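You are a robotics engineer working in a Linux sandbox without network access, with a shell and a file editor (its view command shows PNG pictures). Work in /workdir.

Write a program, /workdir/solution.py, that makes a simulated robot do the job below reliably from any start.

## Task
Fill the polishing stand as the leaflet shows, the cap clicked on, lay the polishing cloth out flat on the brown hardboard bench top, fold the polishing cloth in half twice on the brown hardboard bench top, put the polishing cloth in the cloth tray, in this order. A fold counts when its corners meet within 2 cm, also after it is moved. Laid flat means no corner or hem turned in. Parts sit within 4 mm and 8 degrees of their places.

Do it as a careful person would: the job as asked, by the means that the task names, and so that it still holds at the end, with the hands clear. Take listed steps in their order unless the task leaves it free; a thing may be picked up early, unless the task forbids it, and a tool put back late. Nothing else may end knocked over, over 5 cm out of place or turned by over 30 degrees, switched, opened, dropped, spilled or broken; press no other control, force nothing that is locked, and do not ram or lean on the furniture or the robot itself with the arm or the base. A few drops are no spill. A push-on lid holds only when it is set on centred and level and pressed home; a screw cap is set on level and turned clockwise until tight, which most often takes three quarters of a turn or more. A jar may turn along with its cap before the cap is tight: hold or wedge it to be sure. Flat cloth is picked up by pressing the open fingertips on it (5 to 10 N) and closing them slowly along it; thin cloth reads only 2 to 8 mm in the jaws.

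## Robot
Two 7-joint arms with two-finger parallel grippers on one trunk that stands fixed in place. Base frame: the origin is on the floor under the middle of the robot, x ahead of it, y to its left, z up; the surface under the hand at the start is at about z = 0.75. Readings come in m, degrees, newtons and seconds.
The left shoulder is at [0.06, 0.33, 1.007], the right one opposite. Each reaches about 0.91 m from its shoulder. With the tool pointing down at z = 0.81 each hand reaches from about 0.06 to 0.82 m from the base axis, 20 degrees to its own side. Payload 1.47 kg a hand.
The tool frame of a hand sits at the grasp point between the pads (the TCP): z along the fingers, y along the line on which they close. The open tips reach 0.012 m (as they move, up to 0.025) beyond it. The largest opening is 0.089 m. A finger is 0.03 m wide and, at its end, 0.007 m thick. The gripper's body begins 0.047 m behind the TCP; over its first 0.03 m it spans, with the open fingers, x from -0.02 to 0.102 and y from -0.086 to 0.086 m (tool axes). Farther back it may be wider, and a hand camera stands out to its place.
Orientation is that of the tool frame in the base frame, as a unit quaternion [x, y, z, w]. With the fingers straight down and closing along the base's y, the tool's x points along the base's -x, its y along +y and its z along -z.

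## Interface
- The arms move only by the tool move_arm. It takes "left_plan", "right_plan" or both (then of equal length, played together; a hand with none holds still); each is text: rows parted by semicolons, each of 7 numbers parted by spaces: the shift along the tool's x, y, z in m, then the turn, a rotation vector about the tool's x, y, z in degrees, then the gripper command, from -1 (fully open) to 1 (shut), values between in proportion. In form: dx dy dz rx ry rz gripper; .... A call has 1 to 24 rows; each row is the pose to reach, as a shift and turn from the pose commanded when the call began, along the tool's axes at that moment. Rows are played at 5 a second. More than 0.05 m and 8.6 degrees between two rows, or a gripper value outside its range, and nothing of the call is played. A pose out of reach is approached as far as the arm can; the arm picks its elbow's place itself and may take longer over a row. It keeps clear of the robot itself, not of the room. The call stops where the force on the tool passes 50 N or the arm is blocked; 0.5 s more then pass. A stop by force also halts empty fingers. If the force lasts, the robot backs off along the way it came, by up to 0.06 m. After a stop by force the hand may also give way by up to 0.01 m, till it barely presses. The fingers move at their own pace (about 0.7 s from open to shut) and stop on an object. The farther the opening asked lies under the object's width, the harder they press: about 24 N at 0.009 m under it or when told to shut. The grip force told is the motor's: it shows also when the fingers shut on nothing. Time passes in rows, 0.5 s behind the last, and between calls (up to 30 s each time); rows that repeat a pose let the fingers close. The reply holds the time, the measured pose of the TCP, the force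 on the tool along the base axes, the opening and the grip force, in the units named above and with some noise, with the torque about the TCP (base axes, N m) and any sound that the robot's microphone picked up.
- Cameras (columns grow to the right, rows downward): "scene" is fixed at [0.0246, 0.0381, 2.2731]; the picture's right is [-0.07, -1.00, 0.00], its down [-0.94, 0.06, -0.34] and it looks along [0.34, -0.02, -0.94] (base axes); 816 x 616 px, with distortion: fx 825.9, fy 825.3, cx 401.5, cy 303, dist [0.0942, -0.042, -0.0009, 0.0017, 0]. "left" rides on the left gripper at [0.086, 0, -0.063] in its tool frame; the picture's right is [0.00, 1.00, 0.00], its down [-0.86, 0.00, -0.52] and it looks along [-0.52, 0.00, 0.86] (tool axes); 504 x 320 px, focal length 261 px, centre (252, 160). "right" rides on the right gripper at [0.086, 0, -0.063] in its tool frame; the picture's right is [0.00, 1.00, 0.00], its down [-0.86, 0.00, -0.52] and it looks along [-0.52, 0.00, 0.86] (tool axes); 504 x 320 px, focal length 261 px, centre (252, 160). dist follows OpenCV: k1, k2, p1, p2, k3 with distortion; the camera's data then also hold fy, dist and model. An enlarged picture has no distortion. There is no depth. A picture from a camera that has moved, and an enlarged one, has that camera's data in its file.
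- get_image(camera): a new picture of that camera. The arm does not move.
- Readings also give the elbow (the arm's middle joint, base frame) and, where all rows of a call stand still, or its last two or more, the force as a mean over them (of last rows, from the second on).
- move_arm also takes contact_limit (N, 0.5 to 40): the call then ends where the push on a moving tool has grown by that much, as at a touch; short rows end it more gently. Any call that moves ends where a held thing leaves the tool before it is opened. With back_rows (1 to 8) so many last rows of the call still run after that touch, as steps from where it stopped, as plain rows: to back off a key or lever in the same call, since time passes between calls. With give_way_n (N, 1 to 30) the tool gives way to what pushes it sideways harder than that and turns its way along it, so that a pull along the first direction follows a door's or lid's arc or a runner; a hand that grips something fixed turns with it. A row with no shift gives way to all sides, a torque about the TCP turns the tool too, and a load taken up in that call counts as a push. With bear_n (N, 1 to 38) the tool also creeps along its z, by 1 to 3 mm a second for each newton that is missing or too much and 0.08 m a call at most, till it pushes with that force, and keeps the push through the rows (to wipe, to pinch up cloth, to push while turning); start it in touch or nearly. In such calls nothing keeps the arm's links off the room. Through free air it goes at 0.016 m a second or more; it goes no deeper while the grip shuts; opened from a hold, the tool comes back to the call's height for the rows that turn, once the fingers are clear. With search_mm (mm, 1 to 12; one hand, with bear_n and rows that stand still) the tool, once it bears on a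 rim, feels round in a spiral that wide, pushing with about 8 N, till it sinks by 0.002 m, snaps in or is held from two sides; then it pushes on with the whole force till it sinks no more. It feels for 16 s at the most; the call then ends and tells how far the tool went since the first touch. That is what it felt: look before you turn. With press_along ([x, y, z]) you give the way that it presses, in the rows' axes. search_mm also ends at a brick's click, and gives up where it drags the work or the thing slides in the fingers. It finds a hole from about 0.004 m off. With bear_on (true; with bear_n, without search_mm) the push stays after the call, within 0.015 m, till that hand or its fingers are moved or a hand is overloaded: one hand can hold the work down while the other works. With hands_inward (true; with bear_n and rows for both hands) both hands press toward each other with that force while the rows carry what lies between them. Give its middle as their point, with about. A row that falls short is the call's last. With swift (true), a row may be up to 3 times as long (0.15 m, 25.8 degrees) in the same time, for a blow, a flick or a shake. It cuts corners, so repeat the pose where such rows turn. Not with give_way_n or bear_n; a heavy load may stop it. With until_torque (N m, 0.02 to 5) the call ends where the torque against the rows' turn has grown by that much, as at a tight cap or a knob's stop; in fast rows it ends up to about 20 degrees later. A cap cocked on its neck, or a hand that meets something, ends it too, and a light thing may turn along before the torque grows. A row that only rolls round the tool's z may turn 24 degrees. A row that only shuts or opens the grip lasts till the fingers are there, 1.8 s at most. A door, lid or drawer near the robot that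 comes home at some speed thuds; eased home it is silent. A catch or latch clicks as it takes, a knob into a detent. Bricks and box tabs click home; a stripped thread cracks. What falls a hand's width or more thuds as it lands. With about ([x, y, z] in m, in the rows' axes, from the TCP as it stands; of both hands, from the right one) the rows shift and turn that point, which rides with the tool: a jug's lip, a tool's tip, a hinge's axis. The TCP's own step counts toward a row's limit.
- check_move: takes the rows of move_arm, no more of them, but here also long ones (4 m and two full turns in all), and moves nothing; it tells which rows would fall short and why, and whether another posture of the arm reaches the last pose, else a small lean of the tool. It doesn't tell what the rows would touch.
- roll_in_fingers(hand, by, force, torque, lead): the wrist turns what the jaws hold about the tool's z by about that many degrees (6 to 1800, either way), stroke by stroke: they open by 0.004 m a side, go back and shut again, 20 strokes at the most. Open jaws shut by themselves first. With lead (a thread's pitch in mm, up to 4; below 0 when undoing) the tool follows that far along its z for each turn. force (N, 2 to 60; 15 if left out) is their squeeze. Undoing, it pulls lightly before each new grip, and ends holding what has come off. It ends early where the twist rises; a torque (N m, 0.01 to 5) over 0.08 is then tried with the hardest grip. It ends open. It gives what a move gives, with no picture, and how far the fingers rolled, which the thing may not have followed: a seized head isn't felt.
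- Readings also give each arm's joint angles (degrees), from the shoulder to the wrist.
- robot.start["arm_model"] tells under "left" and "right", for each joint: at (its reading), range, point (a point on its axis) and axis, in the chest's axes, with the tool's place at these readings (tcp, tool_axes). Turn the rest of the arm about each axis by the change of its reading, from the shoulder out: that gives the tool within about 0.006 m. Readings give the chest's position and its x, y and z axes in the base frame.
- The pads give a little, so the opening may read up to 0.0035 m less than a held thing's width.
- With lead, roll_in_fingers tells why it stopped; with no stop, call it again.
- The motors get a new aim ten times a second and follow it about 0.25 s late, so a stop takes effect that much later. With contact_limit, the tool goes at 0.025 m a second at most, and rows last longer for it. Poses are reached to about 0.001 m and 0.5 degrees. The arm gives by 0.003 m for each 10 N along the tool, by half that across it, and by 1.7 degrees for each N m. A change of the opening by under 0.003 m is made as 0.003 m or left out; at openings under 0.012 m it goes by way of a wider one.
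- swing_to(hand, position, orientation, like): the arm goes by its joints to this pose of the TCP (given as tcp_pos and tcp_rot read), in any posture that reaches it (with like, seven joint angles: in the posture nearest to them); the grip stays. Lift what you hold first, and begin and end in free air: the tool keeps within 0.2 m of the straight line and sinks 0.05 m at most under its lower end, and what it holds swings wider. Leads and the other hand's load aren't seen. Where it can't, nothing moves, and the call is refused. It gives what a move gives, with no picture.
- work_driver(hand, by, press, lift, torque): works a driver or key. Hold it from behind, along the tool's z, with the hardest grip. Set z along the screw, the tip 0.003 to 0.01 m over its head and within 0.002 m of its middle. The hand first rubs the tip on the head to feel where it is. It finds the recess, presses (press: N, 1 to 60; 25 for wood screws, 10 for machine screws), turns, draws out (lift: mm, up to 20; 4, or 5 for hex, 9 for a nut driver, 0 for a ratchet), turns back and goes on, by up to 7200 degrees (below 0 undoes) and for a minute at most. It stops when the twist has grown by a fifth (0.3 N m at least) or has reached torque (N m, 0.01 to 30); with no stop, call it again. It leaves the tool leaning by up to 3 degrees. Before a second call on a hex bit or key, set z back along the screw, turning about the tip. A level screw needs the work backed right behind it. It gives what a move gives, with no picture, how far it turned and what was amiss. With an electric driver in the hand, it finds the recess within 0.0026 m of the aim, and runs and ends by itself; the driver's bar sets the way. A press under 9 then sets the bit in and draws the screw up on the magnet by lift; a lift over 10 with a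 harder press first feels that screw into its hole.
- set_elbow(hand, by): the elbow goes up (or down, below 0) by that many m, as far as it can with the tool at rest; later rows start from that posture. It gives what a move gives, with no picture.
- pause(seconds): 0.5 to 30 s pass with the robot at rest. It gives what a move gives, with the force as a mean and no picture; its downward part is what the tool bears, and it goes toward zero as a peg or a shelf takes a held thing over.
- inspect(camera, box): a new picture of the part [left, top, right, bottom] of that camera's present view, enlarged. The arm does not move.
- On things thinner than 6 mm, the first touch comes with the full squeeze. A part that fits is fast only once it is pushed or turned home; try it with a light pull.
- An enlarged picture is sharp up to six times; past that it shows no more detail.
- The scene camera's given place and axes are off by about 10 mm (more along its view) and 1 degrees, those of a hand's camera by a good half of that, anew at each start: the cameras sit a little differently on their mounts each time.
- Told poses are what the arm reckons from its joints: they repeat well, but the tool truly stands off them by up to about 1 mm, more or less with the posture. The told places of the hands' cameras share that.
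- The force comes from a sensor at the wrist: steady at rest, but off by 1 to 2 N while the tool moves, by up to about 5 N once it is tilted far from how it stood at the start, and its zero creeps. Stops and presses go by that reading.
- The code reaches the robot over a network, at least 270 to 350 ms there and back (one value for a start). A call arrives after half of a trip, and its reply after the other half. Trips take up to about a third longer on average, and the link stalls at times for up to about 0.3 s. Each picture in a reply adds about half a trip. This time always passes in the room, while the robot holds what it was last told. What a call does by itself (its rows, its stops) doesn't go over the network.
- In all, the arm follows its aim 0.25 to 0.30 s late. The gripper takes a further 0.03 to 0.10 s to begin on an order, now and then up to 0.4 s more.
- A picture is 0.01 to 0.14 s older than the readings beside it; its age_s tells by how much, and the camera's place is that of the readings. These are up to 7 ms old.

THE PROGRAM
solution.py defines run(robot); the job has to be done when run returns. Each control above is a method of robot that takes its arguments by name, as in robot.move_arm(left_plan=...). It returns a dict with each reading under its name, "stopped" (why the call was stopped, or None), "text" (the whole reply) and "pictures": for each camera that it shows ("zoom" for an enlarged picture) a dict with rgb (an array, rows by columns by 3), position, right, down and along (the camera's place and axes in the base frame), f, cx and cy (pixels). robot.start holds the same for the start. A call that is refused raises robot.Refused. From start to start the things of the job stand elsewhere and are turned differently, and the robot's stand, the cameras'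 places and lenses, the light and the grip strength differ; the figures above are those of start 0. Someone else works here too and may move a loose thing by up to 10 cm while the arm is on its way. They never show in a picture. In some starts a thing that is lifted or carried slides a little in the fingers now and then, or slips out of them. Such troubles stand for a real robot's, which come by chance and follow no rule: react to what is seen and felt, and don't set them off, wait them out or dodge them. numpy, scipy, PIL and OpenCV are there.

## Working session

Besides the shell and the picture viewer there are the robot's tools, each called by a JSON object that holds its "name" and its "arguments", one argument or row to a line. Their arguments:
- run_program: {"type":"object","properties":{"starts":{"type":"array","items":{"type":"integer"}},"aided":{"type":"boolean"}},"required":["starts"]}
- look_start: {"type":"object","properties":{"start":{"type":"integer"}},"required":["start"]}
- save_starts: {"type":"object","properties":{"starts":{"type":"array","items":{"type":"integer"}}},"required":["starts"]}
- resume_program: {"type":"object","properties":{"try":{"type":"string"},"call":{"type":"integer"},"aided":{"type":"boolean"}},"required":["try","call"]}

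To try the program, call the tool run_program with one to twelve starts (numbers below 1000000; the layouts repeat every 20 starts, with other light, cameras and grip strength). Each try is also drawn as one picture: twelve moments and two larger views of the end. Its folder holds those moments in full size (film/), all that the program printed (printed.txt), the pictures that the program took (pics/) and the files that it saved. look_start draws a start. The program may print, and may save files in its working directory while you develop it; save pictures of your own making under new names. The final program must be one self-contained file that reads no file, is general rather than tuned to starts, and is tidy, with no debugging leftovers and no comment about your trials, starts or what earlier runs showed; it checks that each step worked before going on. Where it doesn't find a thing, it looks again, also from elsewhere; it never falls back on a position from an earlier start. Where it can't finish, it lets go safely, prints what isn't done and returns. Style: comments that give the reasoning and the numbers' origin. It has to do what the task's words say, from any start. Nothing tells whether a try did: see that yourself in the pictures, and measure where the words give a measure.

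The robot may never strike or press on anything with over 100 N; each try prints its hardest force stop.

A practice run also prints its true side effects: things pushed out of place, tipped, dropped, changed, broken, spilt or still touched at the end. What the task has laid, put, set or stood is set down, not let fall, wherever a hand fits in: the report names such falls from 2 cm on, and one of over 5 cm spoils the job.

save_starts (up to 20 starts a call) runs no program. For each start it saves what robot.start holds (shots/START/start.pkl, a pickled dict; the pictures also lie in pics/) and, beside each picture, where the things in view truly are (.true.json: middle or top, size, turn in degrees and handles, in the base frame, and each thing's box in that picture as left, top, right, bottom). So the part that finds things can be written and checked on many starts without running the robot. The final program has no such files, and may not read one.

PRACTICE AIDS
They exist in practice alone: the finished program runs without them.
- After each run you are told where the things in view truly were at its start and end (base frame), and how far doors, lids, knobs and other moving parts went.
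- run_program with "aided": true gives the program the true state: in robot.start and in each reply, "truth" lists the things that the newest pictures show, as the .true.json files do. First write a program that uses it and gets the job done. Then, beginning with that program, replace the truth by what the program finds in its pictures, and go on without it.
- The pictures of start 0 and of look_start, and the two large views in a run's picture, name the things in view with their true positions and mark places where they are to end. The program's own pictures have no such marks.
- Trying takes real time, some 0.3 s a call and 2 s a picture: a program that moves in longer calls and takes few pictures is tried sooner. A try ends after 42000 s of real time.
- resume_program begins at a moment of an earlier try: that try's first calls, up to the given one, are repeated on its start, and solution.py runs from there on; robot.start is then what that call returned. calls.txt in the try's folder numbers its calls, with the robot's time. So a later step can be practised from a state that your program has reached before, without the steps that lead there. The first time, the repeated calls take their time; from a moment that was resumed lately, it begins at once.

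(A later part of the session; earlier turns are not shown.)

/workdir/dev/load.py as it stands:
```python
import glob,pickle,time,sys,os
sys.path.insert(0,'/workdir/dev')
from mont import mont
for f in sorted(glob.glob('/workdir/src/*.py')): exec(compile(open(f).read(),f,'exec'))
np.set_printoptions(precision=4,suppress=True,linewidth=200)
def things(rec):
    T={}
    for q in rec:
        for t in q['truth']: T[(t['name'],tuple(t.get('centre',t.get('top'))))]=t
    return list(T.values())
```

```bash
cd /workdir; cat src/42_fill.py
```

```text
# ----------------------------------------------------------------------------
# Filling the stand
# ----------------------------------------------------------------------------

# Height of the fingertips over a part's foot: low on the part, yet clear of the
# pocket's or the ring's rim when it is set down.
GRIP_HEIGHT = {**dict.fromkeys(BARS, 0.030), WHEEL: 0.004, BOTTLE: 0.033, CAP: 0.004}
# How far a part goes down from the first touch of its seat.
DEPTH = {**dict.fromkeys(BARS, BLOCK_TOP - PLATE_TOP), WHEEL: PEG_TOP - PLATE_TOP,
         BOTTLE: RING_TOP - PLATE_TOP, CAP: BOTTLE.height - CAP_SEAT}
BOTTLE_BODY = 0.063     # the height up to which the bottle has its full width
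RELEASE = 0.009         # how much wider than a part the fingers open to let it go
RIGHTING = (60, 45, 30, 15, 0, -15, -30, -45)    # pitches; beyond these the wrist or the camera comes too low
SLID = (0.0001, 0.0005, 0.003, 0, 0.01, 0)       # slack of a carried part in the tool's axes: it may slide down


class Grasp:
    """A way to grip a part: the tool's pose in the part's frame and the opening to come down with.

    cost: what it is worth, in m of room, to avoid it; rest: the part's axes after righting it.
    """

    def __init__(self, cost, pose, opening, rest=None):
        self.cost, self.pose, self.opening, self.rest = cost, pose, opening, rest
        self.room = 0.0


class Filler:
    """The left hand's work on the parts. A part's `hold` is its pose in the tool frame."""

    def __init__(self, kit):
        self.kit, self.rig, self.arm, self.z = kit, kit.rig, kit.arm, kit.z
        self.missed = []                   # the tool's poses in grasps that have failed
        self.unsighted = set()             # slots that were once not seen where they should be

    def fill(self):
        """Put all parts in their places; after any setback, everything is looked at anew."""
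        kit, setbacks = self.kit, 0
        if self.draw_cloth_away(kit.loose):
            kit.survey(15)
        for _ in range(5 * len(LEAFLET)):
            if kit.wanted and self.step():
                continue
            if not kit.wanted:
                clicked = self.rig.snapped or self.press_cap()
                kit.check_stand()
                if clicked and not kit.wanted:
                    return
            setbacks += 1
            if setbacks > 14:
                break
            self.rise()
            kit.survey(15 * (setbacks % 3 - 1))
            # A part that is not to be seen may lie behind the cloth or against it.
            hidden = sum(thing.rating > SURE for thing in kit.loose) < len(kit.wanted) and setbacks % 3 == 0
            if self.draw_cloth_away([kit.stand] if hidden else kit.loose, hidden):
                kit.survey(15 * (setbacks % 3 - 1))
        raise Trouble("the %s is not home" % LEAFLET[min(kit.wanted, default=CAP_SLOT)][0].name)

    def step(self):
        """Stand up a fallen part that can be got at, or else put one in its place; False if that fails."""
        kit = self.kit
        self.rig.unwind(self.arm)
        fallen = [thing for thing in kit.loose if not kit.stands(thing)]
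        ready = sorted(((thing, slot) for slot in kit.wanted for thing in kit.loose
                        if thing.shape is LEAFLET[slot][0] and kit.stands(thing)
                        and (slot != CAP_SLOT or BOTTLE_SLOT in kit.placed)), key=lambda entry: entry[0].rating < SURE)
        # What is doubtful or hemmed in waits until the parts that are at hand have been cleared away.
        waits = any(thing.rating > SURE for thing, _ in ready)
        for thing in fallen:
            grasp = self.righting_grasp(thing)
            if grasp and (grasp.room > 0.001 and thing.rating > 0.35 or not waits):
                log("== right", thing.shape.name, self.rig.reply["clock"])  #D
                return self.stand_up(thing)
        for thing, slot in ready:
            if self.plain_grasp(thing):
                log("==", thing.shape.name, slot, self.rig.reply["clock"])  #D
                return self.place(thing, slot)
        return False

    def draw_cloth_away(self, things, anyhow=False):
        """Lift the heap's near side and draw it to the right, if it crowds one of these things; False if not.

        Fingers that take a part within 0.02 m of the heap could catch a hem with it.
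        """
        kit, rig, arm = self.kit, self.rig, self.arm
        foot = kit.cloth[kit.cloth[:, 2] < self.z + 0.008, :2]
        if not things or len(foot) < 300:
            return False
        gaps = spatial.cKDTree(np.concatenate([thing.cloud for thing in things])[:, :2]).query(foot)[0]
        log("  cloth gap %.0f" % (1000 * gaps.min()))  #D
        if gaps.min() > 0.02 and not anyhow or foot[gaps.argmin(), 1] < kit.stand.T[1, 3] - 0.36:
            return False
        hands = Hands(rig, kit.bench, kit.rigid())
        # The foot's points lie 4 mm apart, so a spot with cloth all round it has some 150 within 0.028 m.
        inner = spatial.cKDTree(foot).query_ball_point(foot, 0.028, return_length=True) > 130
        spots = sorted(foot[inner], key=lambda xy: math.dist(xy, foot[gaps.argmin()]))[::3]
        for xy, yaw in itertools.product(spots, (-90, -45, 0)):
            R = tool(yaw)
            if hands.room(at(xy, self.z + tip_reach(0.05)), R, 0.05) > 0.02 and 0 in hands.pitches_for(arm, xy, yaw, 0.05):
                break
        else:
            return False
        log("== draw cloth", xy, yaw)  #D
        rig.travel({arm: (at(xy, self.z + HOVER), R, 0.05)}, self.z + HOVER)
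        hands.pinch({arm: xy}, {arm: np.zeros(2)})
        if arm.grip == 0 and arm.width > ONE_LAYER:
            hands.shift({arm: [(at(-right * Y, up), None) for right, up in ((0.02, 0.04), (0.07, 0.08), (0.12, 0.06), (0.13, 0.02))]})
        hands.withdraw([arm], 0.05)
        return True

    def rise(self):
        self.rig.go(self.arm, at(self.arm.p, max(self.z + HOVER, self.arm.p[2] + 0.02)), step=0.015)

    def holds(self, shape):
        return abs(self.arm.width + 0.0005 - shape.width) < 0.004

    # Choosing a grasp

    def roomiest(self, thing, grasps):
        """The grasp in reach that has the most room for its cost, or None; 12 mm are room enough."""
        points, best, chosen = self.kit.obstacles(thing.middle, thing), -1.0, None
        for grasp, failed in itertools.product(grasps, self.missed):
            apart = np.linalg.inv(failed) @ thing.T @ grasp.pose
            if np.linalg.norm(apart[:3, 3]) < 0.012 and np.trace(apart[:3, :3]) > 2.85:       # turned by under 22 degrees
                grasp.cost += 0.01
        for grasp in sorted(grasps, key=lambda grasp: grasp.cost):
            if 0.012 - grasp.cost <= best:
                break
            p, R = split(thing.T @ grasp.pose)
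            grasp.room = clearance(hand_boxes(grasp.opening) + finger_boxes(thing.shape.width)[:4], p, R, points)
            # Touching something at all is worse than any cost.
            merit = min(grasp.room, 0.012) - grasp.cost - 0.02 * (grasp.room < 0.001)
            if merit > best and self.arm.passes(p, R, points) and self.arm.reaches(at(p, self.z + HOVER), R):
                best, chosen = merit, grasp
        return chosen

    def plain_grasp(self, thing):
        """For a part that stands: square and central, unless reach or neighbours call for a lean, shift or rise."""
        shape, grasps = thing.shape, []
        for yaw, pitch in itertools.product(range(0, 360, shape.symmetry or 15), (0, 15, -15, 30)):
            R = tool(yaw, pitch)
            tip = UP * (GRIP_HEIGHT[shape] + 0.01 + 0.016 * abs(math.sin(math.radians(pitch)))) + 0.01 * R[:, 2]
            for shift, rise, play in itertools.product((0, 0.007, -0.007), (0, 0.012, 0.019) if shape.height > 0.05 else (0,),
                                                       (0.020, 0.012, 0.008)):
                cost = 2e-4 * abs(pitch) + 0.4 * abs(shift) + 0.2 * rise - 0.15 * play
                pose = frame(tip - tip_reach(shape.width) * R[:, 2] + at(direction(yaw) * shift, rise), R)
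                grasps.append(Grasp(cost + 2e-5 * abs(self.arm.twist(*split(thing.T @ pose))), pose, shape.width + play))
        return self.roomiest(thing, grasps)

    def righting_grasp(self, thing):
        """For a fallen part: across it, so that pitching the hand sets it upright.

        Where that cannot be done in one go, the part is first laid on its side in the open.
        """
        shape, grasps = thing.shape, []
        for T in [thing.T] if shape in (BOTTLE, CAP) else [thing.T, thing.upended]:
            axis = T[:3, 2]
            level = abs(axis[2]) > (0.9 if shape.symmetry else 0.98)
            yaws = heading(T[:, 0] if level else axis) + np.arange(0, 360, (shape.symmetry or 45) if level else 180)
            for yaw, pitch, goal in itertools.product(yaws, RIGHTING, (0, 90, -90)):
                tilt = heading([axis[2], axis[:2] @ direction(yaw)])
                swing = wrap(tilt - goal)
                if RIGHTING[-1] - 5 <= pitch + swing <= RIGHTING[0] + 5 and (goal == 0 or abs(tilt) > 45):
                    grasps += self.swinging_grasps(thing, tool(yaw, pitch), swing,
                                                   5e-5 * abs(pitch + swing / 2 - 10) + 0.012 * abs(goal / 90))
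        return self.roomiest(thing, grasps)

    def swinging_grasps(self, thing, R, swing, cost):
        """The grasps with the tool's axes R that keep the hand off the bench both before and after a swing."""
        shape, grasps, swung = thing.shape, [], turn(R[:, 1], swing)
        boxes, tip, length = hand_boxes(shape.width), tip_reach(shape.width), min(shape.height, BOTTLE_BODY)
        spine = moved(thing.T, np.linspace([0, 0, 0], [0, 0, length], 20)) - thing.middle
        cloud = thing.cloud[::3] - thing.middle
        for ahead, rise in itertools.product(np.arange(-0.044, 0.045, 0.002), np.arange(-0.004, 0.022, 0.002)):
            p = at(ahead * unit(R[:2, 0]), rise) - (tip - 0.012) * R[:, 2]
            local = (spine - p) @ R
            covered = length * np.mean((np.abs(local[:, 0]) < 0.014) & (np.abs(local[:, 2] - tip + 0.018) < 0.017))
            # The pads must cover 5 mm of the part's axis; it may be let go 3 mm over the bench.
            if (covered > 0.005 and lowest(boxes, thing.middle + p, R) > self.z + 0.0015
                    and lowest(boxes, swung @ p, swung @ R) > (cloud @ swung[2]).min() - 0.002
                    and clearance(boxes[6:], p, R, cloud) > 0.002):
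                grasps += [Grasp(cost - 0.4 * min(covered, 0.02) + 0.1 * abs(local[:, 0].mean()) - 0.15 * play,
                                 np.linalg.inv(thing.T) @ frame(thing.middle + p, R), shape.width + play,
                                 swung @ thing.T[:3, :3]) for play in (0.020, 0.012)]
        grasps.sort(key=lambda grasp: grasp.cost)
        return grasps[:120:3] + grasps[120::7]

    # Picking up

    def hover(self, thing):
        """Look at a part from above its grasp, and from the sides if in doubt; False if it is not there."""
        views, grasp = [], self.plain_grasp(thing)
        p, axes = split(thing.T @ grasp.pose)
        p = at(p, self.z + HOVER)
        for aside in (0, 70, -70):
            R = turn(UP, aside) @ axes
            if self.arm.reaches(p, R):
                self.rig.travel({self.arm: (p, R, max(grasp.opening, 0.055))}, p[2])
                views.append(self.rig.look(self.arm))
                rating = self.kit.refit(thing, views)
                if rating > 0.65 or rating < 0.1:
                    break
        if rating <= 0.4:
            self.kit.phantoms.append(thing)
        elif thing.shape is CAP and self.kit.gapes(thing, views[-1]):
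            thing.T = thing.upended
        return rating > 0.4

    def take(self, thing, grasp):
        """Go down over a part and grip it; returns its hold, or None."""
        rig, arm, shape = self.rig, self.arm, thing.shape
        p, R = split(thing.T @ grasp.pose)
        above = max(self.z + HOVER, self.z + 0.12 - lowest(hand_boxes(grasp.opening), at(p, 0), R))
        rig.travel({arm: (at(p, above), R, grasp.opening)}, above)
        # With the fingertips 12 mm over it, a last look: it may have been moved meanwhile.
        over = thing.cloud[:, 2].max() + 0.012 - lowest(finger_boxes(grasp.opening), p, R)
        stop = rig.go(arm, p + UP * over, R, step=0.01)
        slack = ON_BENCH if self.kit.stands(thing) else (0.002, 0.002, 0, 0, 0, 0.02)
        if not stop and self.kit.refit(thing, [rig.look(arm)], slack) > 0.3:
            p, R = split(thing.T @ grasp.pose)
            rig.follow({arm: [(at(p, arm.p[2]), R, None), (p, R, None)]}, 0.005, contact_limit=4)
            log("  down", (arm.p - p) * 1000)  #D
            if arm.p[2] < p[2] + 0.003:
                rig.set_grip(arm, 0.0, 2)
                log("  held %.4f" % arm.width, arm.force)  #D
                if self.holds(shape):
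                    # The pads centre the part between them and turn a bar square to themselves.
                    hold = np.linalg.inv(arm.pose) @ thing.T
                    hold = frame([0, -moved(hold, shape.waist)[1], 0]) @ hold
                    hold[:3, :3] = grasp.pose[:3, :3].T
                    return hold
                rig.set_grip(arm, grasp.opening)
        self.missed.append(frame(p, R))
        self.rise()
        return None

    def measure_hold(self, shape, hold, view, slack):
        """Where a picture shows the part in the fingers; `slack` is in the tool's axes."""
        guesses = [view.tool @ frame([0, 0, slid]) @ hold for slid in ((0, 0.004, 0.008, 0.013) if slack[2] else (0,))]
        T, rating = best_pose(shape, guesses, [view], slack, axes=view.tool[:3, :3])
        seen = np.linalg.inv(view.tool) @ T
        log("  hold %.2f" % rating, (moved(seen, [0, 0, 0]) - hold[:3, 3]) * 1000, rotvec(seen[:3, :3] @ hold[:3, :3].T)[1])  #D
        return seen if rating > 0.4 else hold

    # Carrying and setting down

    def carry(self, thing, hold, goal):
        """Bring the held part to a pose; returns its hold there, or None if it is lost or does not get there."""
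        for _ in range(3):
            stop = self.rig.follow({self.arm: self.low_way(thing, hold, *split(goal @ np.linalg.inv(hold)))}, 0.02)
            log("  carried", stop, self.arm.width, self.arm.p)  #D
            if not self.holds(thing.shape):
                break
            if not stop:
                return hold
            hold = self.measure_hold(thing.shape, hold, self.rig.look(self.arm), SLID)
        return None

    def low_way(self, thing, hold, p, R):
        """The way for a held part, no higher over things than need be: should it slip, it falls little."""
        arm, points = self.arm, self.kit.obstacles(None, thing)
        held = moved(hold, thing.shape.points)
        boxes = hand_boxes(thing.shape.width) + [(held.min(axis=0), held.max(axis=0))]
        # A part that slides down in the fingers must still pass over things.
        slid = np.array(boxes[-1]) + [0, 0, 0.008]
        way, heights = self.skirting([(arm.p, arm.R)] + arm.route(p, R, 0.015), points), []
        for place, axes in way:
            z = self.z + 0.014 - lowest(boxes, at(place, 0.0), axes)
            while z < self.z + 0.2 and clearance(boxes + [slid], at(place, z), axes, points) < 0.011:
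                z += 0.004
            heights.append(z)
        heights[0], heights[-1] = max(heights[0], arm.p[2] + 0.012), max(heights[-1], p[2])
        # The arm follows late and cuts corners, so it rises two rows early, and by ramps.
        heights = ndimage.maximum_filter1d(heights, 5)
        steps = np.arange(len(way))
        heights = (heights - 0.012 * np.abs(steps - steps[:, None])).max(axis=1)
        rows = [(at(place, z), axes, None) for (place, axes), z in zip(way, heights)]
        return rows[:1] + rows + [(p, R, None)]

    def skirting(self, way, points):
        """The way, bowed to one side if that keeps it over bare bench, where a part that slips is easily taken again."""
        arm, ground = self.arm, spatial.cKDTree(points[:, :2])
        places, ways = np.array([place for place, _ in way]), []
        bow = np.outer(np.sin(np.linspace(0, math.pi, len(way))) ** 0.7, at(left_of(unit(places[-1] - places[0])), 0))
        for aside in (0, 0.03, -0.03, 0.06, -0.06, 0.09, -0.09, 0.12, -0.12):
            xy = (places + aside * bow)[:, :2]
            steps, reach = np.linalg.norm(np.diff(xy, axis=0), axis=1), np.linalg.norm(xy - arm.shoulder, axis=1)
            over = np.clip(1.5 - ground.query(xy[1:])[0] / 0.04, 0, 1)
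            if not aside or (self.kit.bench.margin(xy[1:-1] if len(xy) > 2 else xy) > 0.05 and steps.max() < 0.03
                             and min(0.24, *reach[[0, -1]]) <= reach.min() and reach.max() <= max(0.65, *reach[[0, -1]])):
                ways.append((steps @ (1 + 3 * over), aside))
        log("  bow", min(ways))  #D
        return [(place + min(ways)[1] * shift, axes) for (place, axes), shift in zip(way, bow)]

    def free_pose(self, thing, hold, rest):
        """A pose for the held part on the open bench near the hand, with its axes `rest` turned as need be."""
        kit, arm, shape = self.kit, self.arm, thing.shape
        points = kit.obstacles(None, thing)
        spots = kit.bench.chart.points(0)[::10, ::10, :2][kit.bench.clear[::10, ::10] > 0]
        spots = spots[kit.bench.chart.lookup(kit.bench.inland, spots) > 0.05]
        # A part that is laid on its side needs room for the pitched hand, and is best righted from across the arm.
        upright = rest[2, 2] > 0.7
        aim = 0 if upright else wrap(arm.azimuth(arm.p) + 90 - heading(rest[:, 2]), 180)
        crowding = np.maximum(0, (0.06 if upright else 0.1) - spatial.cKDTree(points[:, :2]).query(spots)[0])
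        cost = (np.linalg.norm(spots - arm.p[:2], axis=1) + 10 * crowding
                + 3 * np.maximum(0, np.abs(np.linalg.norm(spots - arm.shoulder, axis=1) - 0.45) - 0.12))
        for xy, yaw in itertools.product(spots[np.argsort(cost)[:40]], sorted(range(-150, 181, 30), key=abs)):
            axes = turn(UP, aim + yaw) @ rest
            pose = frame(at(xy - axes[:2] @ shape.waist, self.z - (shape.points @ axes[2]).min(initial=0)), axes)
            p, R = split(pose @ np.linalg.inv(hold))
            if (clearance(hand_boxes(shape.width + 0.02), p, R, points) > 0.012
                    and arm.passes(p, R, points) and arm.reaches(at(p, self.z + HOVER), R)):
                thing.T = pose
                grasp = None if upright else self.righting_grasp(thing)
                if upright or grasp and abs(grasp.rest[2, 2]) > 0.7:
                    return pose
        raise Trouble("there is no room to set the %s down" % shape.name)

    def set_aside(self, thing, hold, rest):
        """Set the held part down on the open bench; False if it is lost on the way."""
        rig, arm = self.rig, self.arm
        pose = self.free_pose(thing, hold, rest)
        arrived = self.carry(thing, hold, frame(0.016 * UP) @ pose) is not None
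        if self.holds(thing.shape):
            self.let_go(arm.p[2] - self.z if not arrived else 0.022, thing.shape.width + 2 * RELEASE)
        return arrived

    def let_go(self, drop, opening):
        """Go down until the hand or its load touches, then open and rise."""
        self.rig.go(self.arm, self.arm.p - drop * UP, step=0.003, contact_limit=3)
        self.rig.set_grip(self.arm, opening, 2)
        self.rise()

    def stand_up(self, thing):
        """Grip a fallen part and set it down upright on the open bench."""
        if not self.kit.examine(thing):
            return False
        if self.kit.stands(thing):
            return True
        grasp = self.righting_grasp(thing)
        for _ in range(2):
            if grasp and grasp.room < 0.001 and self.make_room(thing, grasp):
                grasp = self.righting_grasp(thing) if self.kit.examine(thing) else None
        hold = self.take(thing, grasp) if grasp else None
        if hold is None:
            return False
        log("  righting room %.4f pitch %.0f" % (grasp.room, math.degrees(math.asin(-self.arm.R[2, 0]))))  #D
        if grasp.rest[2, 2] < -0.7:
            hold = Thing(thing.shape, hold).upended
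        return self.set_aside(thing, hold, turn(UP, heading(grasp.rest[:, 0])) if abs(grasp.rest[2, 2]) > 0.7 else grasp.rest)

    def make_room(self, thing, grasp):
        """Set aside an upright part that is in the way of a grasp, be it home already; False if none can be taken."""
        kit, (p, R) = self.kit, split(thing.T @ grasp.pose)
        for other in kit.parts:
            if other is thing or other.tilt > 5 or clearance(hand_boxes(grasp.opening), p, R, other.cloud) > 0.002:
                continue
            grip = self.plain_grasp(other)
            log("  make room", other.shape.name, grip and grip.room)  #D
            hold = self.take(other, grip) if grip and grip.room > 0.0005 else None
            if hold is not None:
                kit.loose += [kit.placed.pop(slot) for slot in list(kit.placed) if kit.placed[slot] is other]
                self.rig.go(self.arm, self.arm.p + UP * (DEPTH[other.shape] + 0.005), step=0.008)
                return self.set_aside(other, hold, turn(UP, heading(other.T[:, 0])))
        return False

    # Putting in

    def place(self, thing, slot):
        """Pick up a part that stands on the bench and put it in its slot."""
        if not self.hover(thing):
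            return False
        if not self.kit.stands(thing):
            return True
        grasp = self.plain_grasp(thing)
        hold = self.take(thing, grasp) if grasp else None
        if hold is None:
            return False
        # One picture cannot tell a shift across the pads from one along them. While the
        # part stands on the bench only the first is open; later only sliding down is.
        hold = self.measure_hold(thing.shape, hold, self.rig.look(self.arm), (0.002, 0.0005, 0, 0, 0, 0))
        axes, spin = thing.T[:3, :3], self.best_release(thing, slot, hold)
        if spin is None or not self.insert(thing, slot, hold, spin):
            if self.holds(thing.shape):
                self.set_aside(thing, hold, axes)
            return False
        self.rig.set_grip(self.arm, thing.shape.width + RELEASE)
        self.rig.go(self.arm, at(self.arm.p, max(self.z + HOVER, self.arm.p[2] + 0.04)), step=0.015)
        thing.T = self.kit.seat(slot) @ spin
        if self.kit.refit(thing, [self.rig.look(self.arm)], (0.002, 0.002, 0.001, 0, 0, 0.1)) < 0.3:
            return False
        self.kit.loose.remove(thing)
        self.kit.placed[slot] = thing
        return True

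    def best_release(self, thing, slot, hold):
        """The turn of the part in its seat that leaves the opened hand the most room; None if out of reach."""
        shape, seat = thing.shape, self.kit.seat(slot)
        points = self.kit.obstacles(seat[:3, 3], thing, self.kit.placed.get(BOTTLE_SLOT) if shape is CAP else None)
        points = points[points[:, 2] > seat[2, 3] + 0.001]
        options = []
        for yaw in range(0, 360, shape.symmetry or 15):
            spin = frame([0, 0, 0], turn(UP, yaw))
            p, R = split(seat @ spin @ np.linalg.inv(hold))
            if self.arm.reaches(p, R) and self.arm.reaches(p + 0.05 * UP, R):
                room = clearance(hand_boxes(shape.width + RELEASE), p, R, points)
                options.append((min(room, 0.006) - 1e-5 * abs(self.arm.twist(p, R)), spin))
        return max(options, key=lambda option: option[0], default=(0, None))[1]

    def insert(self, thing, slot, hold, spin):
        """Carry the held part over its seat and lower it in; True once it bears at the seat's depth."""
        rig, arm, kit, shape = self.rig, self.arm, self.kit, thing.shape

        def pose(over):
            return split(frame(UP * over) @ kit.seat(slot) @ spin @ np.linalg.inv(hold))

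        hold = self.carry(thing, hold, frame(UP * (DEPTH[shape] + 0.014)) @ kit.seat(slot) @ spin)
        for search in (4, 7, 10) if hold is not None else ():
            view = rig.look(arm)
            hold = self.measure_hold(shape, hold, view, SLID)
            thing.T = view.tool @ hold
            # If a survey has since borne the seat out, a poor sight of it was the picture's fault.
            if not kit.sight_seat(view.without([thing]), slot) and slot not in self.unsighted:
                self.unsighted.add(slot)
                return False
            rig.go(arm, *pose(DEPTH[shape] + 0.005), step=0.01)
            touched = rig.go(arm, *pose(-0.007), step=0.003, contact_limit=4)
            log("  inserted over %.4f" % (arm.p[2] - pose(0)[0][2]), arm.force, bool(touched))  #D
            if not touched and arm.force[2] < 1:
                # Nothing is there: the stand has been moved.
                return False
            if arm.p[2] - pose(0)[0][2] > 0.005 and self.holds(shape):
                # It stands on the rim: feel round for the way in. The cap needs up to 35 N.
                rig.stay([arm], 3, bear_n=36 if shape is CAP else 8, search_mm=search,
                         press_along=[float(x) for x in -arm.R[2]])
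                log("  searched", rig.reply["stopped"], rig.reply.get("heard"), (arm.p - pose(0)[0]) * 1000, arm.force)  #D
            if not self.holds(shape) or arm.p[2] - pose(0)[0][2] < 0.005:
                return True
            rig.go(arm, *pose(DEPTH[shape] + 0.014), step=0.01)
        return False

    def press_cap(self):
        """Press on the cap with the shut fingertips, harder and harder; True if it is home."""
        rig, arm, seat = self.rig, self.arm, self.kit.seat(CAP_SLOT)
        top = moved(self.kit.placed[CAP_SLOT].T, [0, 0, CAP.height]) + UP * tip_reach(0)
        rig.travel({arm: (top + UP * 0.03, tool(heading(arm.R[:, 0])), 0.0)}, top[2] + 0.03)
        rig.go(arm, top + UP * 0.012, step=0.008)
        rig.go(arm, top - UP * 0.006, step=0.002, contact_limit=3)
        log("  cap touch", arm.tip[2] - self.z, arm.force)  #D
        for force, rows in ((15, 6), (36, 6), (38, 15)):
            if not rig.snapped:
                rig.stay([arm], rows, bear_n=force)
        rig.stay([arm], 6, bear_n=5)
        proud = arm.tip[2] - seat[2, 3] - CAP.height
        log("  cap snapped", rig.snapped, "proud %.1f" % (1000 * proud))  #D
        rig.go(arm, arm.p + UP * 0.04, step=0.015)
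        # Should the click have gone unheard, the height still tells a cap that is home from a cocked one.
        return rig.snapped or proud < 0.002
```

```bash
cd /workdir; cat src/74_fold.py; ls runs/106_start204 runs/106_start204/film; grep -n -i "snap\|click" runs/106_start20[2345]/calls.txt | head
```

```text
# ----------------------------------------------------------------------------
# Folding the cloth
# ----------------------------------------------------------------------------

MID_OPENING = 0.05      # for a pinch across the middle of a hem
DROP = (SIDE - MID_OPENING) / 2         # what hangs below the fingers from such a pinch
# Fingertips behind their last place and over the bench while they lay the two hanging halves down.
LAY_HALVES = [(DROP - 0.01, DROP - 0.035), (0.04, 0.04), (0.0, 0.008)]
LEAST_SKEW = 0.006      # with so much, the bottom layer stands out far enough at one end to be pinched with the top one
# Shares of the way and heights of the fingertips. They go up and down at 45 degrees, so that the cloth hangs
# straight from them: a lower way drags the other half along, and a higher one rolls the crease too far.
CARRY = [(0.07, 0.028), (0.2, 0.056), (0.5, 0.113), (0.545, 0.113), (0.99, 0.01), (1.0, 0.01)]
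PAIR_OPENING = 0.05     # for a pinch of both layers from their edge
PAIR_RIDGE = 0.039      # the length of cloth that it takes up
PAIR_PRESS = 9.0
PAIR_WIDTHS = (0.0063, 0.010)   # a ridge of both layers; a thinner one lacks the bottom layer, a thicker one is crumpled
OVERSHOOT = 0.0035      # towing draws the upper layers back from the open corner, so they are laid that much further out


class Folder:
    """Folds once by lifting the cloth along its middle, and again by carrying one short end over to the other."""

    def __init__(self, place):
        self.place, self.hands, self.rig, self.z = place, place.hands, place.rig, place.z

    # The first fold

    def mid_grips(self, outline):
        """Stances that pinch the middles of the left and the right hem, the cameras inward if that can be.

        Where the cloth lies too square for the bottom layer to stand out at either end, a slanted crease makes it do so.
        """
        middle, ahead, _, _ = outline.axes(X)
        skew = self.skew(outline)
        slant = math.copysign(max(0.0, LEAST_SKEW - abs(skew)) / 3, skew)
        spots = []
        for side in (1, -1):
            out = side * left_of(ahead)
            inside = np.mean(sorted(outline.quad, key=lambda xy: xy @ out)[2:], axis=0) - 0.03 * out + side * slant * ahead
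            spots.append(inside + (outline.extent(inside, out, 0.06) - FINGER_HALF) * out)
        grip = Stance.on(*spots)
        for turns in itertools.product((-90, 90), (90, -90)):
            yaws = grip.angle + np.array(turns)
            pitches = [next(self.hands.pitches_for(arm, xy, yaw, MID_OPENING), None)
                       for arm, xy, yaw in zip(self.rig.arms, spots, yaws)]
            if None not in pitches:
                yield grip.but(yaws=yaws, pitches=pitches)

    def drapes(self, grip, spot):
        """Stances that lift the cloth and lay it down with its crease on the far side, the better way first.

        A low hem that curls forward is apt to be rolled under. The bench's edge strokes it
        straight; where the hands cannot get before that, it is dragged for some centimetres.
        """
        last = Stance(spot + (SIDE / 4 - MID_OPENING / 2) * X, 0.0, 0.0, grip.half + 0.001, grip.yaws - grip.angle)
        edge = last.middle[0] - self.place.edge + 0.025
        for start, touch in [(edge, (edge, DROP - 0.04))] + [(DROP + far, (DROP + far - 0.015, DROP)) for far in (0.12, 0.075)]:
            swept = np.linspace(*last.but(half=SIDE / 2).spots, 30) - np.linspace(0, start, 30)[:, None, None] * X
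            if start <= edge and self.place.fixtures.query(swept)[0].min() > 0.005:
                yield [grip.but(height=0.05), grip.but(height=DROP + 0.02)] + [
                    last.but(middle=last.middle - far * X, height=height) for far, height in [(start, DROP + 0.02), touch] + LAY_HALVES]

    def drape_plan(self, outline, sense):
        """The grip and the stances for the first fold; or None."""
        grips = [grip for grip in self.mid_grips(outline) if self.hands.can_take(grip, MID_OPENING)]
        for spot, grip in itertools.product(self.strip_places(sense * Y), grips):
            for way in self.drapes(grip, spot):
                if self.hands.allows(way + [way[-1].but(middle=way[-1].middle + 0.05 * X)]):
                    log("  drape to", spot - self.place.site, grip.yaws, grip.pitches, "run %.0f edge %.0f" % (1000 * (way[-1].middle - way[2].middle)[0], 1000 * (way[2].middle[0] - self.place.edge)))  #D
                    return grip, way
        log("  no way to drape")  #D
        return None

    def strip_places(self, ahead):
        """Middles for the once folded cloth; first those where a hand can best carry an end over toward `ahead`."""
        site = self.place.site

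        def cost(spot):
            # The cloth comes to lie within about 0.008 m of its place.
            plans = [self.carry_plan(spot - ahead * (SIDE / 2 + off), ahead) for off in (0.008, -0.008)]
            return sum(plan[0] if plan else 9 for plan in plans) + 4 * abs(spot[0] - 0.44) + 8 * abs(spot[1] - site[1])

        spots = itertools.product(np.arange(0, site[0] - self.place.edge - SIDE / 4 - 0.03, 0.02), np.arange(-0.06, 0.07, 0.015))
        spots = [site + [-back, aside] for back, aside in spots]
        return sorted((spot for spot in spots if self.place.fixtures.query(
            polyline(rectangle(spot, SIDE / 4, SIDE / 2, 0), 0.01)[0][:, :2])[0].min() > 0.015), key=cost)[:6] or [site]

    @staticmethod
    def skew(outline):
        """How far the flat cloth's far hem lies to the left of its near one."""
        middle, ahead, _, _ = outline.axes(X)
        near, far = np.split(np.array(sorted(outline.quad, key=lambda xy: xy @ ahead)), 2)
        along = unit(sum(max(hem, key=lambda xy: xy @ left_of(ahead)) - hem.mean(axis=0) for hem in (near, far)))
        return (far.mean(axis=0) - near.mean(axis=0)) @ along

    def twice(self, outline):
        """Fold the flat cloth twice; returns its outline, or None if it has to be laid out anew."""
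        # The end where the bottom layer stands out is carried: only there does a pinch take both.
        sense = -1 if self.skew(outline) > 0 else 1
        outline = self.once(outline, sense)
        corners = Corners(self.place)
        if not outline or corners.top_tip(outline, -X - sense * Y, self.z) > STEEP_CURL:
            return None
        outline = self.again(outline, sense)
        return outline if outline and corners.meet(outline, self.z) else None

    def once(self, outline, sense):
        for _ in range(4):
            plan, folded = self.drape_plan(outline, sense), False
            if plan:
                folded = self.drape(outline, *plan)
            else:
                self.place.swivel(outline, -heading(outline.axes(X)[1]), self.place.site)
            outline = self.place.look()
            if folded:
                return outline if outline.is_folded(1) else None
            if not outline.is_flat():
                break
        return None

    def drape(self, outline, grip, way):
        """Both halves hang alike from a pinch across the middle, so their corners meet when they are laid down."""
        hands, arms = self.hands, self.rig.arms
        spots = self.place.poise(outline, grip, MID_OPENING)
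        hands.pinch(spots, dict.fromkeys(spots, np.zeros(2))) if spots else None
        if not all(arm.grip == 0 for arm in arms) or not hands.hold():
            hands.retreat(grip, MID_OPENING)
            return False
        hands.glide(way, 0.015)
        hands.leave(arms, X, 2)
        self.place.heart = X
        return True

    # The second fold

    def carry_plan(self, start, ahead):
        """The cost, the arm and the yaw and pitch of a hand that can carry a short end over from `start`; or None."""
        plans = []
        for arm, side, pitch in itertools.product(self.rig.arms, (90, -90), (0, 3, -3, 7)):
            yaw = arm.azimuth(start) + wrap(heading(ahead) + side - arm.azimuth(start))
            R = tool(yaw, pitch)
            ways = [(PAIR_OPENING / 2, 0.0, PAIR_OPENING), (PAIR_OPENING / 2, POISED, PAIR_OPENING),
                    (SIDE / 2, 0.115, 0.0)] + [(SIDE + far, 0.008, LEAVE[0][2]) for far in (0.025, 0.007, -0.011)]
            poses = [(at(start + far * ahead, self.z + height) - tip_reach(opening) * R[:, 2], R, opening)
                     for far, height, opening in ways]
            if all(abs(arm.twist(p, R)) < 140 and self.hands.room(p, R, opening) > 0.006 and arm.bends(p, R)
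                   for p, R, opening in poses):
                reach = max(np.linalg.norm(p[:2] - arm.shoulder) for p, _, _ in poses)
                plans.append((abs(pitch) / 10 + reach + abs(yaw - arm.azimuth(start)) / 300, arm, yaw, pitch))
        return min(plans, key=lambda plan: plan[0], default=None)

    @staticmethod
    def step_roll(opening):
        """The roll that has one fingertip on the bench and the other, 0.007 m thick like it, on two layers."""
        return math.degrees(2 * LAYER / (max(opening, 0.012) + 0.007))

    def take_pair(self, arm, hem, ahead, yaw, pitch):
        """Pinch both layers of a short end from its edge.

        Both fingers must bear: the inner one to pin the bottom layer, the outer one so that this cannot slip
        under it. They do so within about a degree of roll, which the wrist's torque shows.
        """
        rig, xy = self.rig, hem + (PAIR_OPENING / 2 - BEYOND_HEM) * ahead
        sense, trim = np.sign(ahead @ direction(yaw + 90)), 0.0
        rig.pause()
        force, torque = arm.force, arm.torque
        if not self.hands.land({arm: xy}, PAIR_PRESS):
            return False

        def pose(opening):
            R = tool(yaw, pitch, sense * (self.step_roll(opening) + trim))
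            p = at(xy + ahead * (PAIR_OPENING - opening) / 2 - tip_reach(opening) * R[:2, 2], 0)
            return at(p, level - lowest(finger_boxes(opening), p, R)), R, opening

        for _ in range(4):
            push = arm.force - force
            lever = np.cross(UP, arm.torque - torque - np.cross(arm.tip - arm.p, push))[:2] @ ahead / max(push[2], 3.0)
            log("   pinch lever %.0f trim %.1f F %.1f" % (1000 * lever, trim, push[2]))  #D
            if abs(lever) < 0.009:
                break
            # The load passes from one finger to the other, 0.055 m, over about 1.7 degrees.
            trim += lever * 1.7 / 0.055
            R = tool(yaw, pitch, sense * (self.step_roll(PAIR_OPENING) + trim))
            rig.follow({arm: [(at(xy, arm.tip[2]) - tip_reach(PAIR_OPENING) * R[:, 2], R, None)] + [(None, None, None)] * 4},
                       onward=True, bear_n=PAIR_PRESS)
        level = lowest(finger_boxes(arm.grip), arm.p, arm.R)
        rig.follow({arm: [pose(opening) for opening in [*np.linspace(arm.grip, 0, 11)[1:], 0, 0]]},
                   onward=True, bear_n=PAIR_PRESS)
        log("   pinch w %.1f" % (1000 * arm.width))  #D
        return PAIR_WIDTHS[0] < arm.width < PAIR_WIDTHS[1]

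    def reach_pair(self, outline, arm, hem, ahead, yaw, pitch):
        """Go over a short end; False if the cloth is not there."""
        xy = hem + (PAIR_OPENING / 2 - BEYOND_HEM) * ahead
        R = tool(yaw, pitch, self.step_roll(PAIR_OPENING) * np.sign(ahead @ direction(yaw + 90)))
        self.rig.park(self.rig.other(arm))
        self.rig.travel({arm: (at(xy, self.z + POISED) - tip_reach(PAIR_OPENING) * R[:, 2], R, PAIR_OPENING)},
                        self.z + CROSSING, ROW_STEP)
        return self.place.in_place(outline, {arm: xy})

    def carry(self, arm, R, goal, ahead):
        """Carry the pinched end over and lay its hem on `goal`."""
        held, end = arm.tip[:2], goal - PAIR_RIDGE * ahead
        way = [(at(held + share * (end - held), self.z + height) - tip_reach(0.0) * R[:, 2], R, None) for share, height in CARRY]
        for part in (way[:2], way[2:3], way[3:]):
            self.rig.follow({arm: part}, 0.02, onward=True)
            log("   carrying w %.1f" % (1000 * arm.width))  #D
        self.hands.leave([arm], ahead, 4)

    def again(self, outline, sense):
        """Fold the once folded cloth again, carrying an end to the left if `sense` is 1, else to the right."""
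        crease = X
        for _ in range(4):
            middle, crease, _, _ = outline.axes(crease)
            ahead = sense * left_of(crease)
            start = middle - ahead * outline.extent(middle, -ahead, 2 * FINGER_HALF, 90)
            goal = middle + ahead * outline.extent(middle, ahead, 2 * FINGER_HALF) + OVERSHOOT * (ahead - crease)
            plan = self.carry_plan(start, ahead)
            if not plan:
                log("  no way to fold")  #D
                outline, crease = self.place.align(outline, crease, -crease, self.strip_places(-np.sign(ahead[1]) * Y)[0])
                self.place.heart = crease
                continue
            _, arm, yaw, pitch = plan
            log("  carry", start, goal, arm.name, yaw, pitch)  #D
            if self.reach_pair(outline, arm, start, ahead, yaw, pitch):
                if not self.take_pair(arm, start, ahead, yaw, pitch):
                    self.hands.withdraw([arm], PAIR_OPENING)
                    break
                self.carry(arm, tool(yaw, pitch), goal, ahead)
                self.place.heart = unit(crease - ahead)
                return self.place.look()
            outline = self.place.look()
            if not outline.is_folded(1):
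                break
        return None
runs/106_start204:
calls.txt
film
film.png
pics
printed.txt
solution.py

runs/106_start204/film:
00_0s.png
01_39s.png
02_82s.png
03_125s.png
04_158s.png
05_230s.png
06_292s.png
07_409s.png
08_515s.png
09_725s.png
10_848s.png
11_963s.png
```

```bash
cd /workdir; grep -n "snapped" src/*.py; head -c 1500 runs/106_start204/calls.txt; echo; grep -n "search_mm\|bear_n" runs/106_start204/calls.txt | head -20; cat dev/seq.py
```

```text
src/10_motion.py:296:        self.snapped = False               # whether something has been heard to snap home
src/10_motion.py:301:        self.snapped |= "snap" in str(reply.get("heard"))
src/42_fill.py:45:                clicked = self.rig.snapped or self.press_cap()
src/42_fill.py:452:            if not rig.snapped:
src/42_fill.py:456:        log("  cap snapped", rig.snapped, "proud %.1f" % (1000 * proud))  #D
src/42_fill.py:459:        return rig.snapped or proud < 0.002
1 3.6 s swing_to
2 6.9 s swing_to
3 8.3 s move_arm
4 8.7 s get_image
5 11.2 s move_arm
6 11.6 s get_image
7 15.4 s move_arm
8 15.7 s get_image
9 18.3 s move_arm
10 18.7 s get_image
11 21.3 s move_arm
12 21.6 s get_image
13 25.4 s move_arm
14 25.8 s get_image
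15 28.4 s move_arm
16 28.7 s get_image
17 34.3 s move_arm
18 34.6 s get_image
19 39.1 s move_arm
20 39.4 s get_image
21 43.8 s move_arm
22 44.1 s get_image
23 61.4 s move_arm
24 61.7 s get_image
25 63.4 s move_arm
26 65.5 s move_arm
27 65.8 s get_image
28 68.9 s move_arm
29 70.8 s move_arm
30 71.1 s get_image
31 75.4 s move_arm
32 75.7 s get_image
33 77.1 s move_arm
34 80.3 s move_arm
35 81.6 s move_arm
36 83.7 s move_arm
37 84.0 s get_image
38 88.0 s move_arm
39 88.4 s get_image
40 90.2 s move_arm
41 92.2 s move_arm
42 92.6 s get_image
43 95.7 s move_arm
44 97.7 s move_arm
45 98.1 s get_image
46 104.5 s move_arm
47 109.7 s move_arm
48 110.0 s get_image
49 111.3 s move_arm
50 114.6 s move_arm
51 115.8 s move_arm
52 117.9 s move_arm
53 118.2 s get_image
54 123.1 s move_arm
55 123.4 s get_image
56 125.2 s move_arm
57 127.2 s move_arm
58 127.5 s get_image
59 130.6 s move_arm
60 132.7 s move_arm
61 133.0 s get_image
62 139.3 s move_arm
63 141.7 s move_arm
64 142.0 s get_image
65 143.4 s move_arm
66 146.7 s move_arm
67 148.0 s move_arm
68 150.1 s move_arm
69 150.4 s get_image
70 153.7 s move_arm
71 154.0 s get_image
72 155.7 s move_arm
73 157.8 s move_arm
74 158.1 s get_image
75 161.2 s move_arm
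76 163.5 s move_arm
77 163.8 s 
"""the pictures of an unaided try by call number"""
exec(open('/workdir/dev/load.py').read())
import json
log=lambda *a:None
def seq(run):
    d='/workdir/runs/%s/'%run
    fs=sorted(glob.glob(d+'pics/*.png'),key=lambda f:int(os.path.basename(f).split('_')[0]))[3:]
    C=[int(l.split()[0]) for l in open(d+'calls.txt') if l.split()[3] in('get_image','inspect')]
    return dict(zip(C,fs))
def pic(f):
    p=json.load(open(f[:-3]+'json')); p['rgb']=cv2.imread(f)[...,::-1].copy(); return p
```

View /workdir/runs/106_start204/film.png

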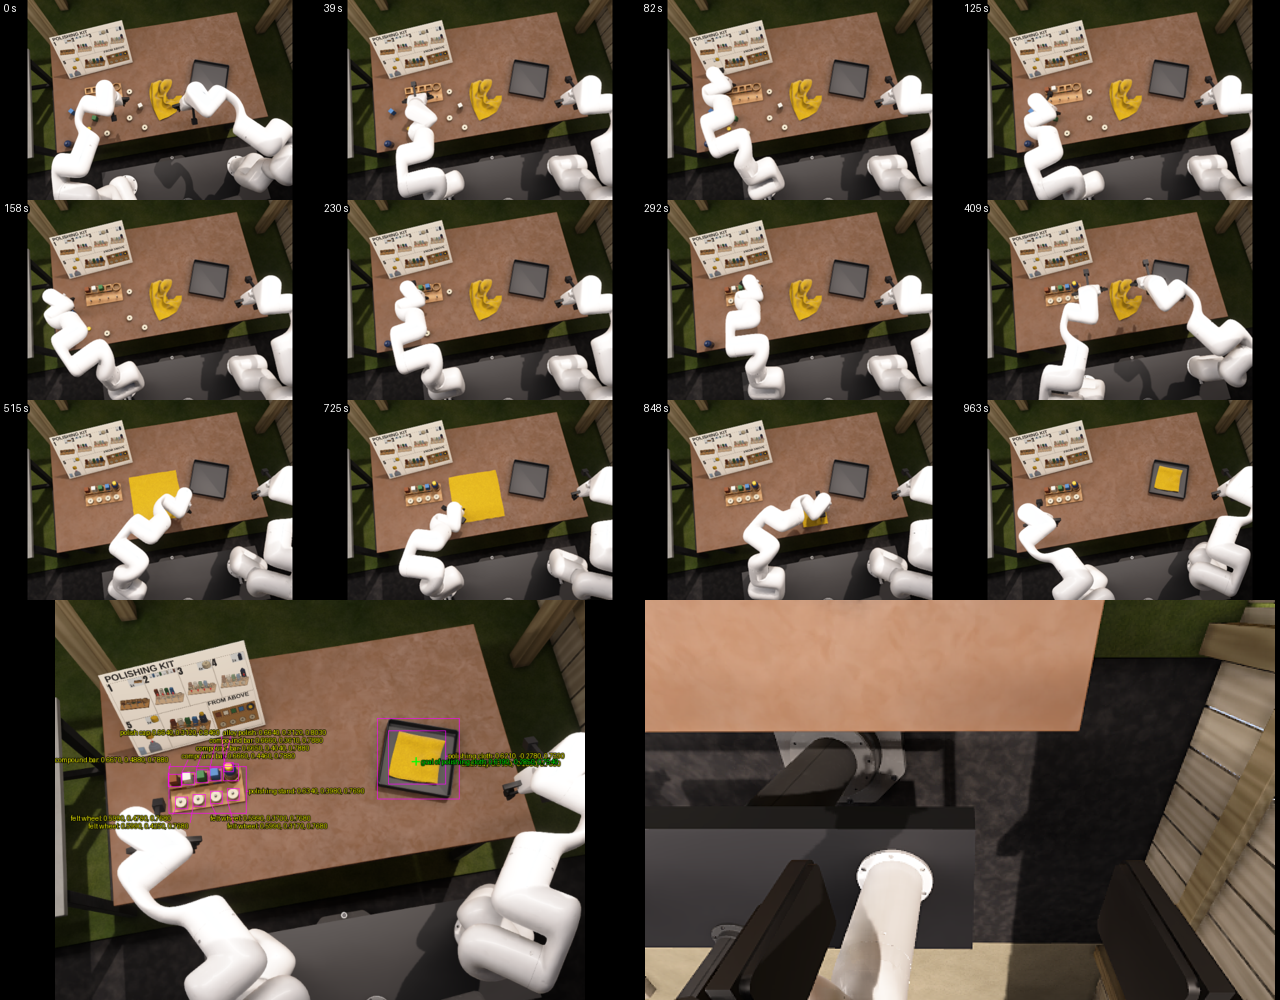

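```bash
cd /workdir; awk '$2>255 && $2<380' runs/106_start204/calls.txt | tr '\n' ';'; echo; echo; awk '$2>255 && $2<380' runs/106_start203/calls.txt | tr '\n' ';'; echo; grep -h "cap\b\|searched\|inserted" runs/105_start1*/log.txt | grep -A3 -i "== .*cap" | head -70
```

```text
125 259.1 s move_arm;126 259.5 s get_image;127 260.8 s move_arm;128 264.4 s move_arm;129 266.1 s move_arm;130 268.6 s move_arm;131 268.9 s get_image;132 272.1 s move_arm;133 272.4 s get_image;134 274.1 s move_arm;135 277.0 s move_arm;136 277.4 s get_image;137 279.9 s move_arm;138 281.4 s move_arm;139 281.7 s get_image;140 286.7 s move_arm;141 287.0 s get_image;142 288.4 s move_arm;143 292.2 s move_arm;144 293.4 s move_arm;145 296.0 s move_arm;146 296.3 s get_image;147 299.8 s move_arm;148 300.1 s get_image;149 301.9 s move_arm;150 303.3 s move_arm;151 303.6 s get_image;152 307.7 s move_arm;153 309.4 s move_arm;154 309.7 s get_image;155 316.7 s move_arm;156 319.7 s move_arm;157 320.0 s get_image;158 321.3 s move_arm;159 323.4 s move_arm;160 327.2 s move_arm;161 328.5 s move_arm;162 330.6 s move_arm;163 330.9 s get_image;164 335.0 s move_arm;165 335.4 s get_image;166 337.1 s move_arm;167 339.9 s move_arm;168 340.2 s get_image;169 342.5 s move_arm;170 344.1 s move_arm;171 344.5 s get_image;172 351.1 s move_arm;173 352.1 s move_arm;174 352.4 s get_image;175 353.8 s move_arm;176 355.6 s move_arm;177 360.2 s move_arm;178 361.5 s move_arm;179 362.9 s move_arm;180 363.2 s get_image;181 367.5 s move_arm;182 367.8 s get_image;183 372.2 s move_arm;184 372.6 s get_image;185 377.0 s move_arm;186 377.3 s get_image;

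118 256.2 s move_arm;119 259.1 s move_arm;120 259.4 s get_image;121 261.9 s move_arm;122 264.0 s move_arm;123 264.3 s get_image;124 269.8 s move_arm;125 270.1 s get_image;126 271.5 s move_arm;127 273.3 s move_arm;128 292.4 s move_arm;129 294.1 s move_arm;130 296.5 s move_arm;131 296.9 s get_image;132 299.4 s move_arm;133 299.8 s get_image;134 301.5 s move_arm;135 304.4 s move_arm;136 304.7 s get_image;137 307.2 s move_arm;138 308.5 s move_arm;139 312.3 s move_arm;140 313.4 s move_arm;141 313.8 s get_image;142 316.4 s move_arm;143 316.7 s get_image;144 320.6 s move_arm;145 320.9 s get_image;146 323.5 s move_arm;147 323.9 s get_image;148 326.5 s move_arm;149 326.9 s get_image;150 330.7 s move_arm;151 331.1 s get_image;152 333.7 s move_arm;153 334.1 s get_image;154 337.7 s move_arm;155 338.0 s get_image;156 342.5 s move_arm;157 342.8 s get_image;158 347.3 s move_arm;159 347.6 s get_image;160 357.2 s move_arm;161 360.5 s move_arm;162 362.6 s move_arm;163 371.3 s move_arm;164 375.2 s move_arm;165 376.7 s move_arm;166 378.6 s move_arm;
== cap 9 375.8
  refit cap 0.93 [0.4049 0.6252 0.7506] [-0.0593  0.1611  0.    ]
  refit cap 0.87 [0.4059 0.6259 0.7506] [1.0029 0.776  0.    ]
  inserted over 0.0003 [-0.5  0.4  0.9] True
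--
== cap 9 386.2
  refit cap 0.93 [0.4385 0.1885 0.7504] [-0.0385  0.2398  0.    ]
  refit cap 0.92 [0.4394 0.188  0.7504] [ 0.9567 -0.4757  0.    ]
  inserted over -0.0003 [-0.3 -0.4  0.4] True
--
== cap 9 394.0
  refit cap 0.97 [0.4397 0.5649 0.7499] [-0.3555  0.1478  0.    ]
  refit cap 0.86 [0.4402 0.5656 0.7499] [0.5499 0.7092 0.    ]
  inserted over -0.0007 [-0.7  0.   0.3] True
--
== cap 9 411.1
  refit cap 0.83 [0.2726 0.6659 0.7504] [0.0837 0.6004 0.    ]
  refit cap 0.85 [0.2731 0.6665 0.7504] [0.5244 0.5518 0.    ]
  inserted over 0.0133 [-0.4 -0.2  0.1] True
--
== cap 9 398.7
  refit cap 0.95 [0.5617 0.5944 0.7504] [0.0387 0.2912 0.    ]
  refit cap 0.85 [0.562  0.5947 0.7504] [0.3722 0.2451 0.    ]
  inserted over 0.0117 [-0.2 -0.1  0.8] True
--
== cap 9 421.8
  refit cap 0.83 [0.4097 0.2284 0.7504] [0.3071 0.0841 0.    ]
  refit cap 0.00 [0.4094 0.2308 0.7504] [-0.2995  2.4022  0.    ]
  refit cap 0.00 [0.7136 0.3538 0.8356] [-2.3897 -5.9091 -1.7318]
--
== cap 9 474.1
  refit cap 0.97 [0.4557 0.2674 0.7504] [0.297  0.0025 0.    ]
  refit cap 0.92 [0.4565 0.2673 0.7504] [ 0.7885 -0.1969  0.    ]
  inserted over -0.0005 [ 0.3 -0.1  0.7] True
--
== cap 9 426.1
  refit cap 0.94 [0.3234 0.3367 0.7508] [ 0.0907 -0.2759  0.    ]
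  refit cap 0.88 [0.3243 0.337  0.7508] [0.8721 0.2694 0.    ]
  inserted over 0.0123 [-0.3  0.4  0.6] True
--
== cap 9 437.3
  refit cap 0.91 [0.322  0.3298 0.7502] [-1.1081 -0.1564  0.    ]
  refit cap 0.97 [0.3223 0.33   0.7502] [0.3255 0.2067 0.    ]
  inserted over -0.0003 [0.4 0.1 0. ] True
--
== cap 9 423.0
  refit cap 0.93 [0.3258 0.1303 0.7499] [0.6076 0.0463 0.    ]
  refit cap 0.85 [0.3266 0.1297 0.7499] [ 0.773  -0.5652  0.    ]
  inserted over -0.0004 [0.3 0.  1.3] True
--
== cap 9 403.8
  refit cap 0.91 [0.6563 0.7554 0.7498] [0.2012 0.8126 0.    ]
  refit cap 0.86 [0.6563 0.7553 0.7498] [-0.0115 -0.0476  0.    ]
  inserted over -0.0003 [ 0.1 -0.4  0.3] True
--
== cap 9 555.6
  refit cap 0.94 [0.4975 0.4862 0.7502] [0.0704 0.1815 0.    ]
  refit cap 0.83 [0.4974 0.4859 0.7502] [-0.1012 -0.2133  0.    ]
  inserted over 0.0003 [0.1 0.  1.1] True
--
== cap 9 437.4
  refit cap 0.90 [0.6226 0.3072 0.7503] [ 0.0516 -0.7432  0.    ]
  refit cap 0.85 [0.6233 0.3061 0.7503] [ 0.757  -1.0754  0.    ]
  inserted over -0.0005 [0.2 0.3 0.7] True
```

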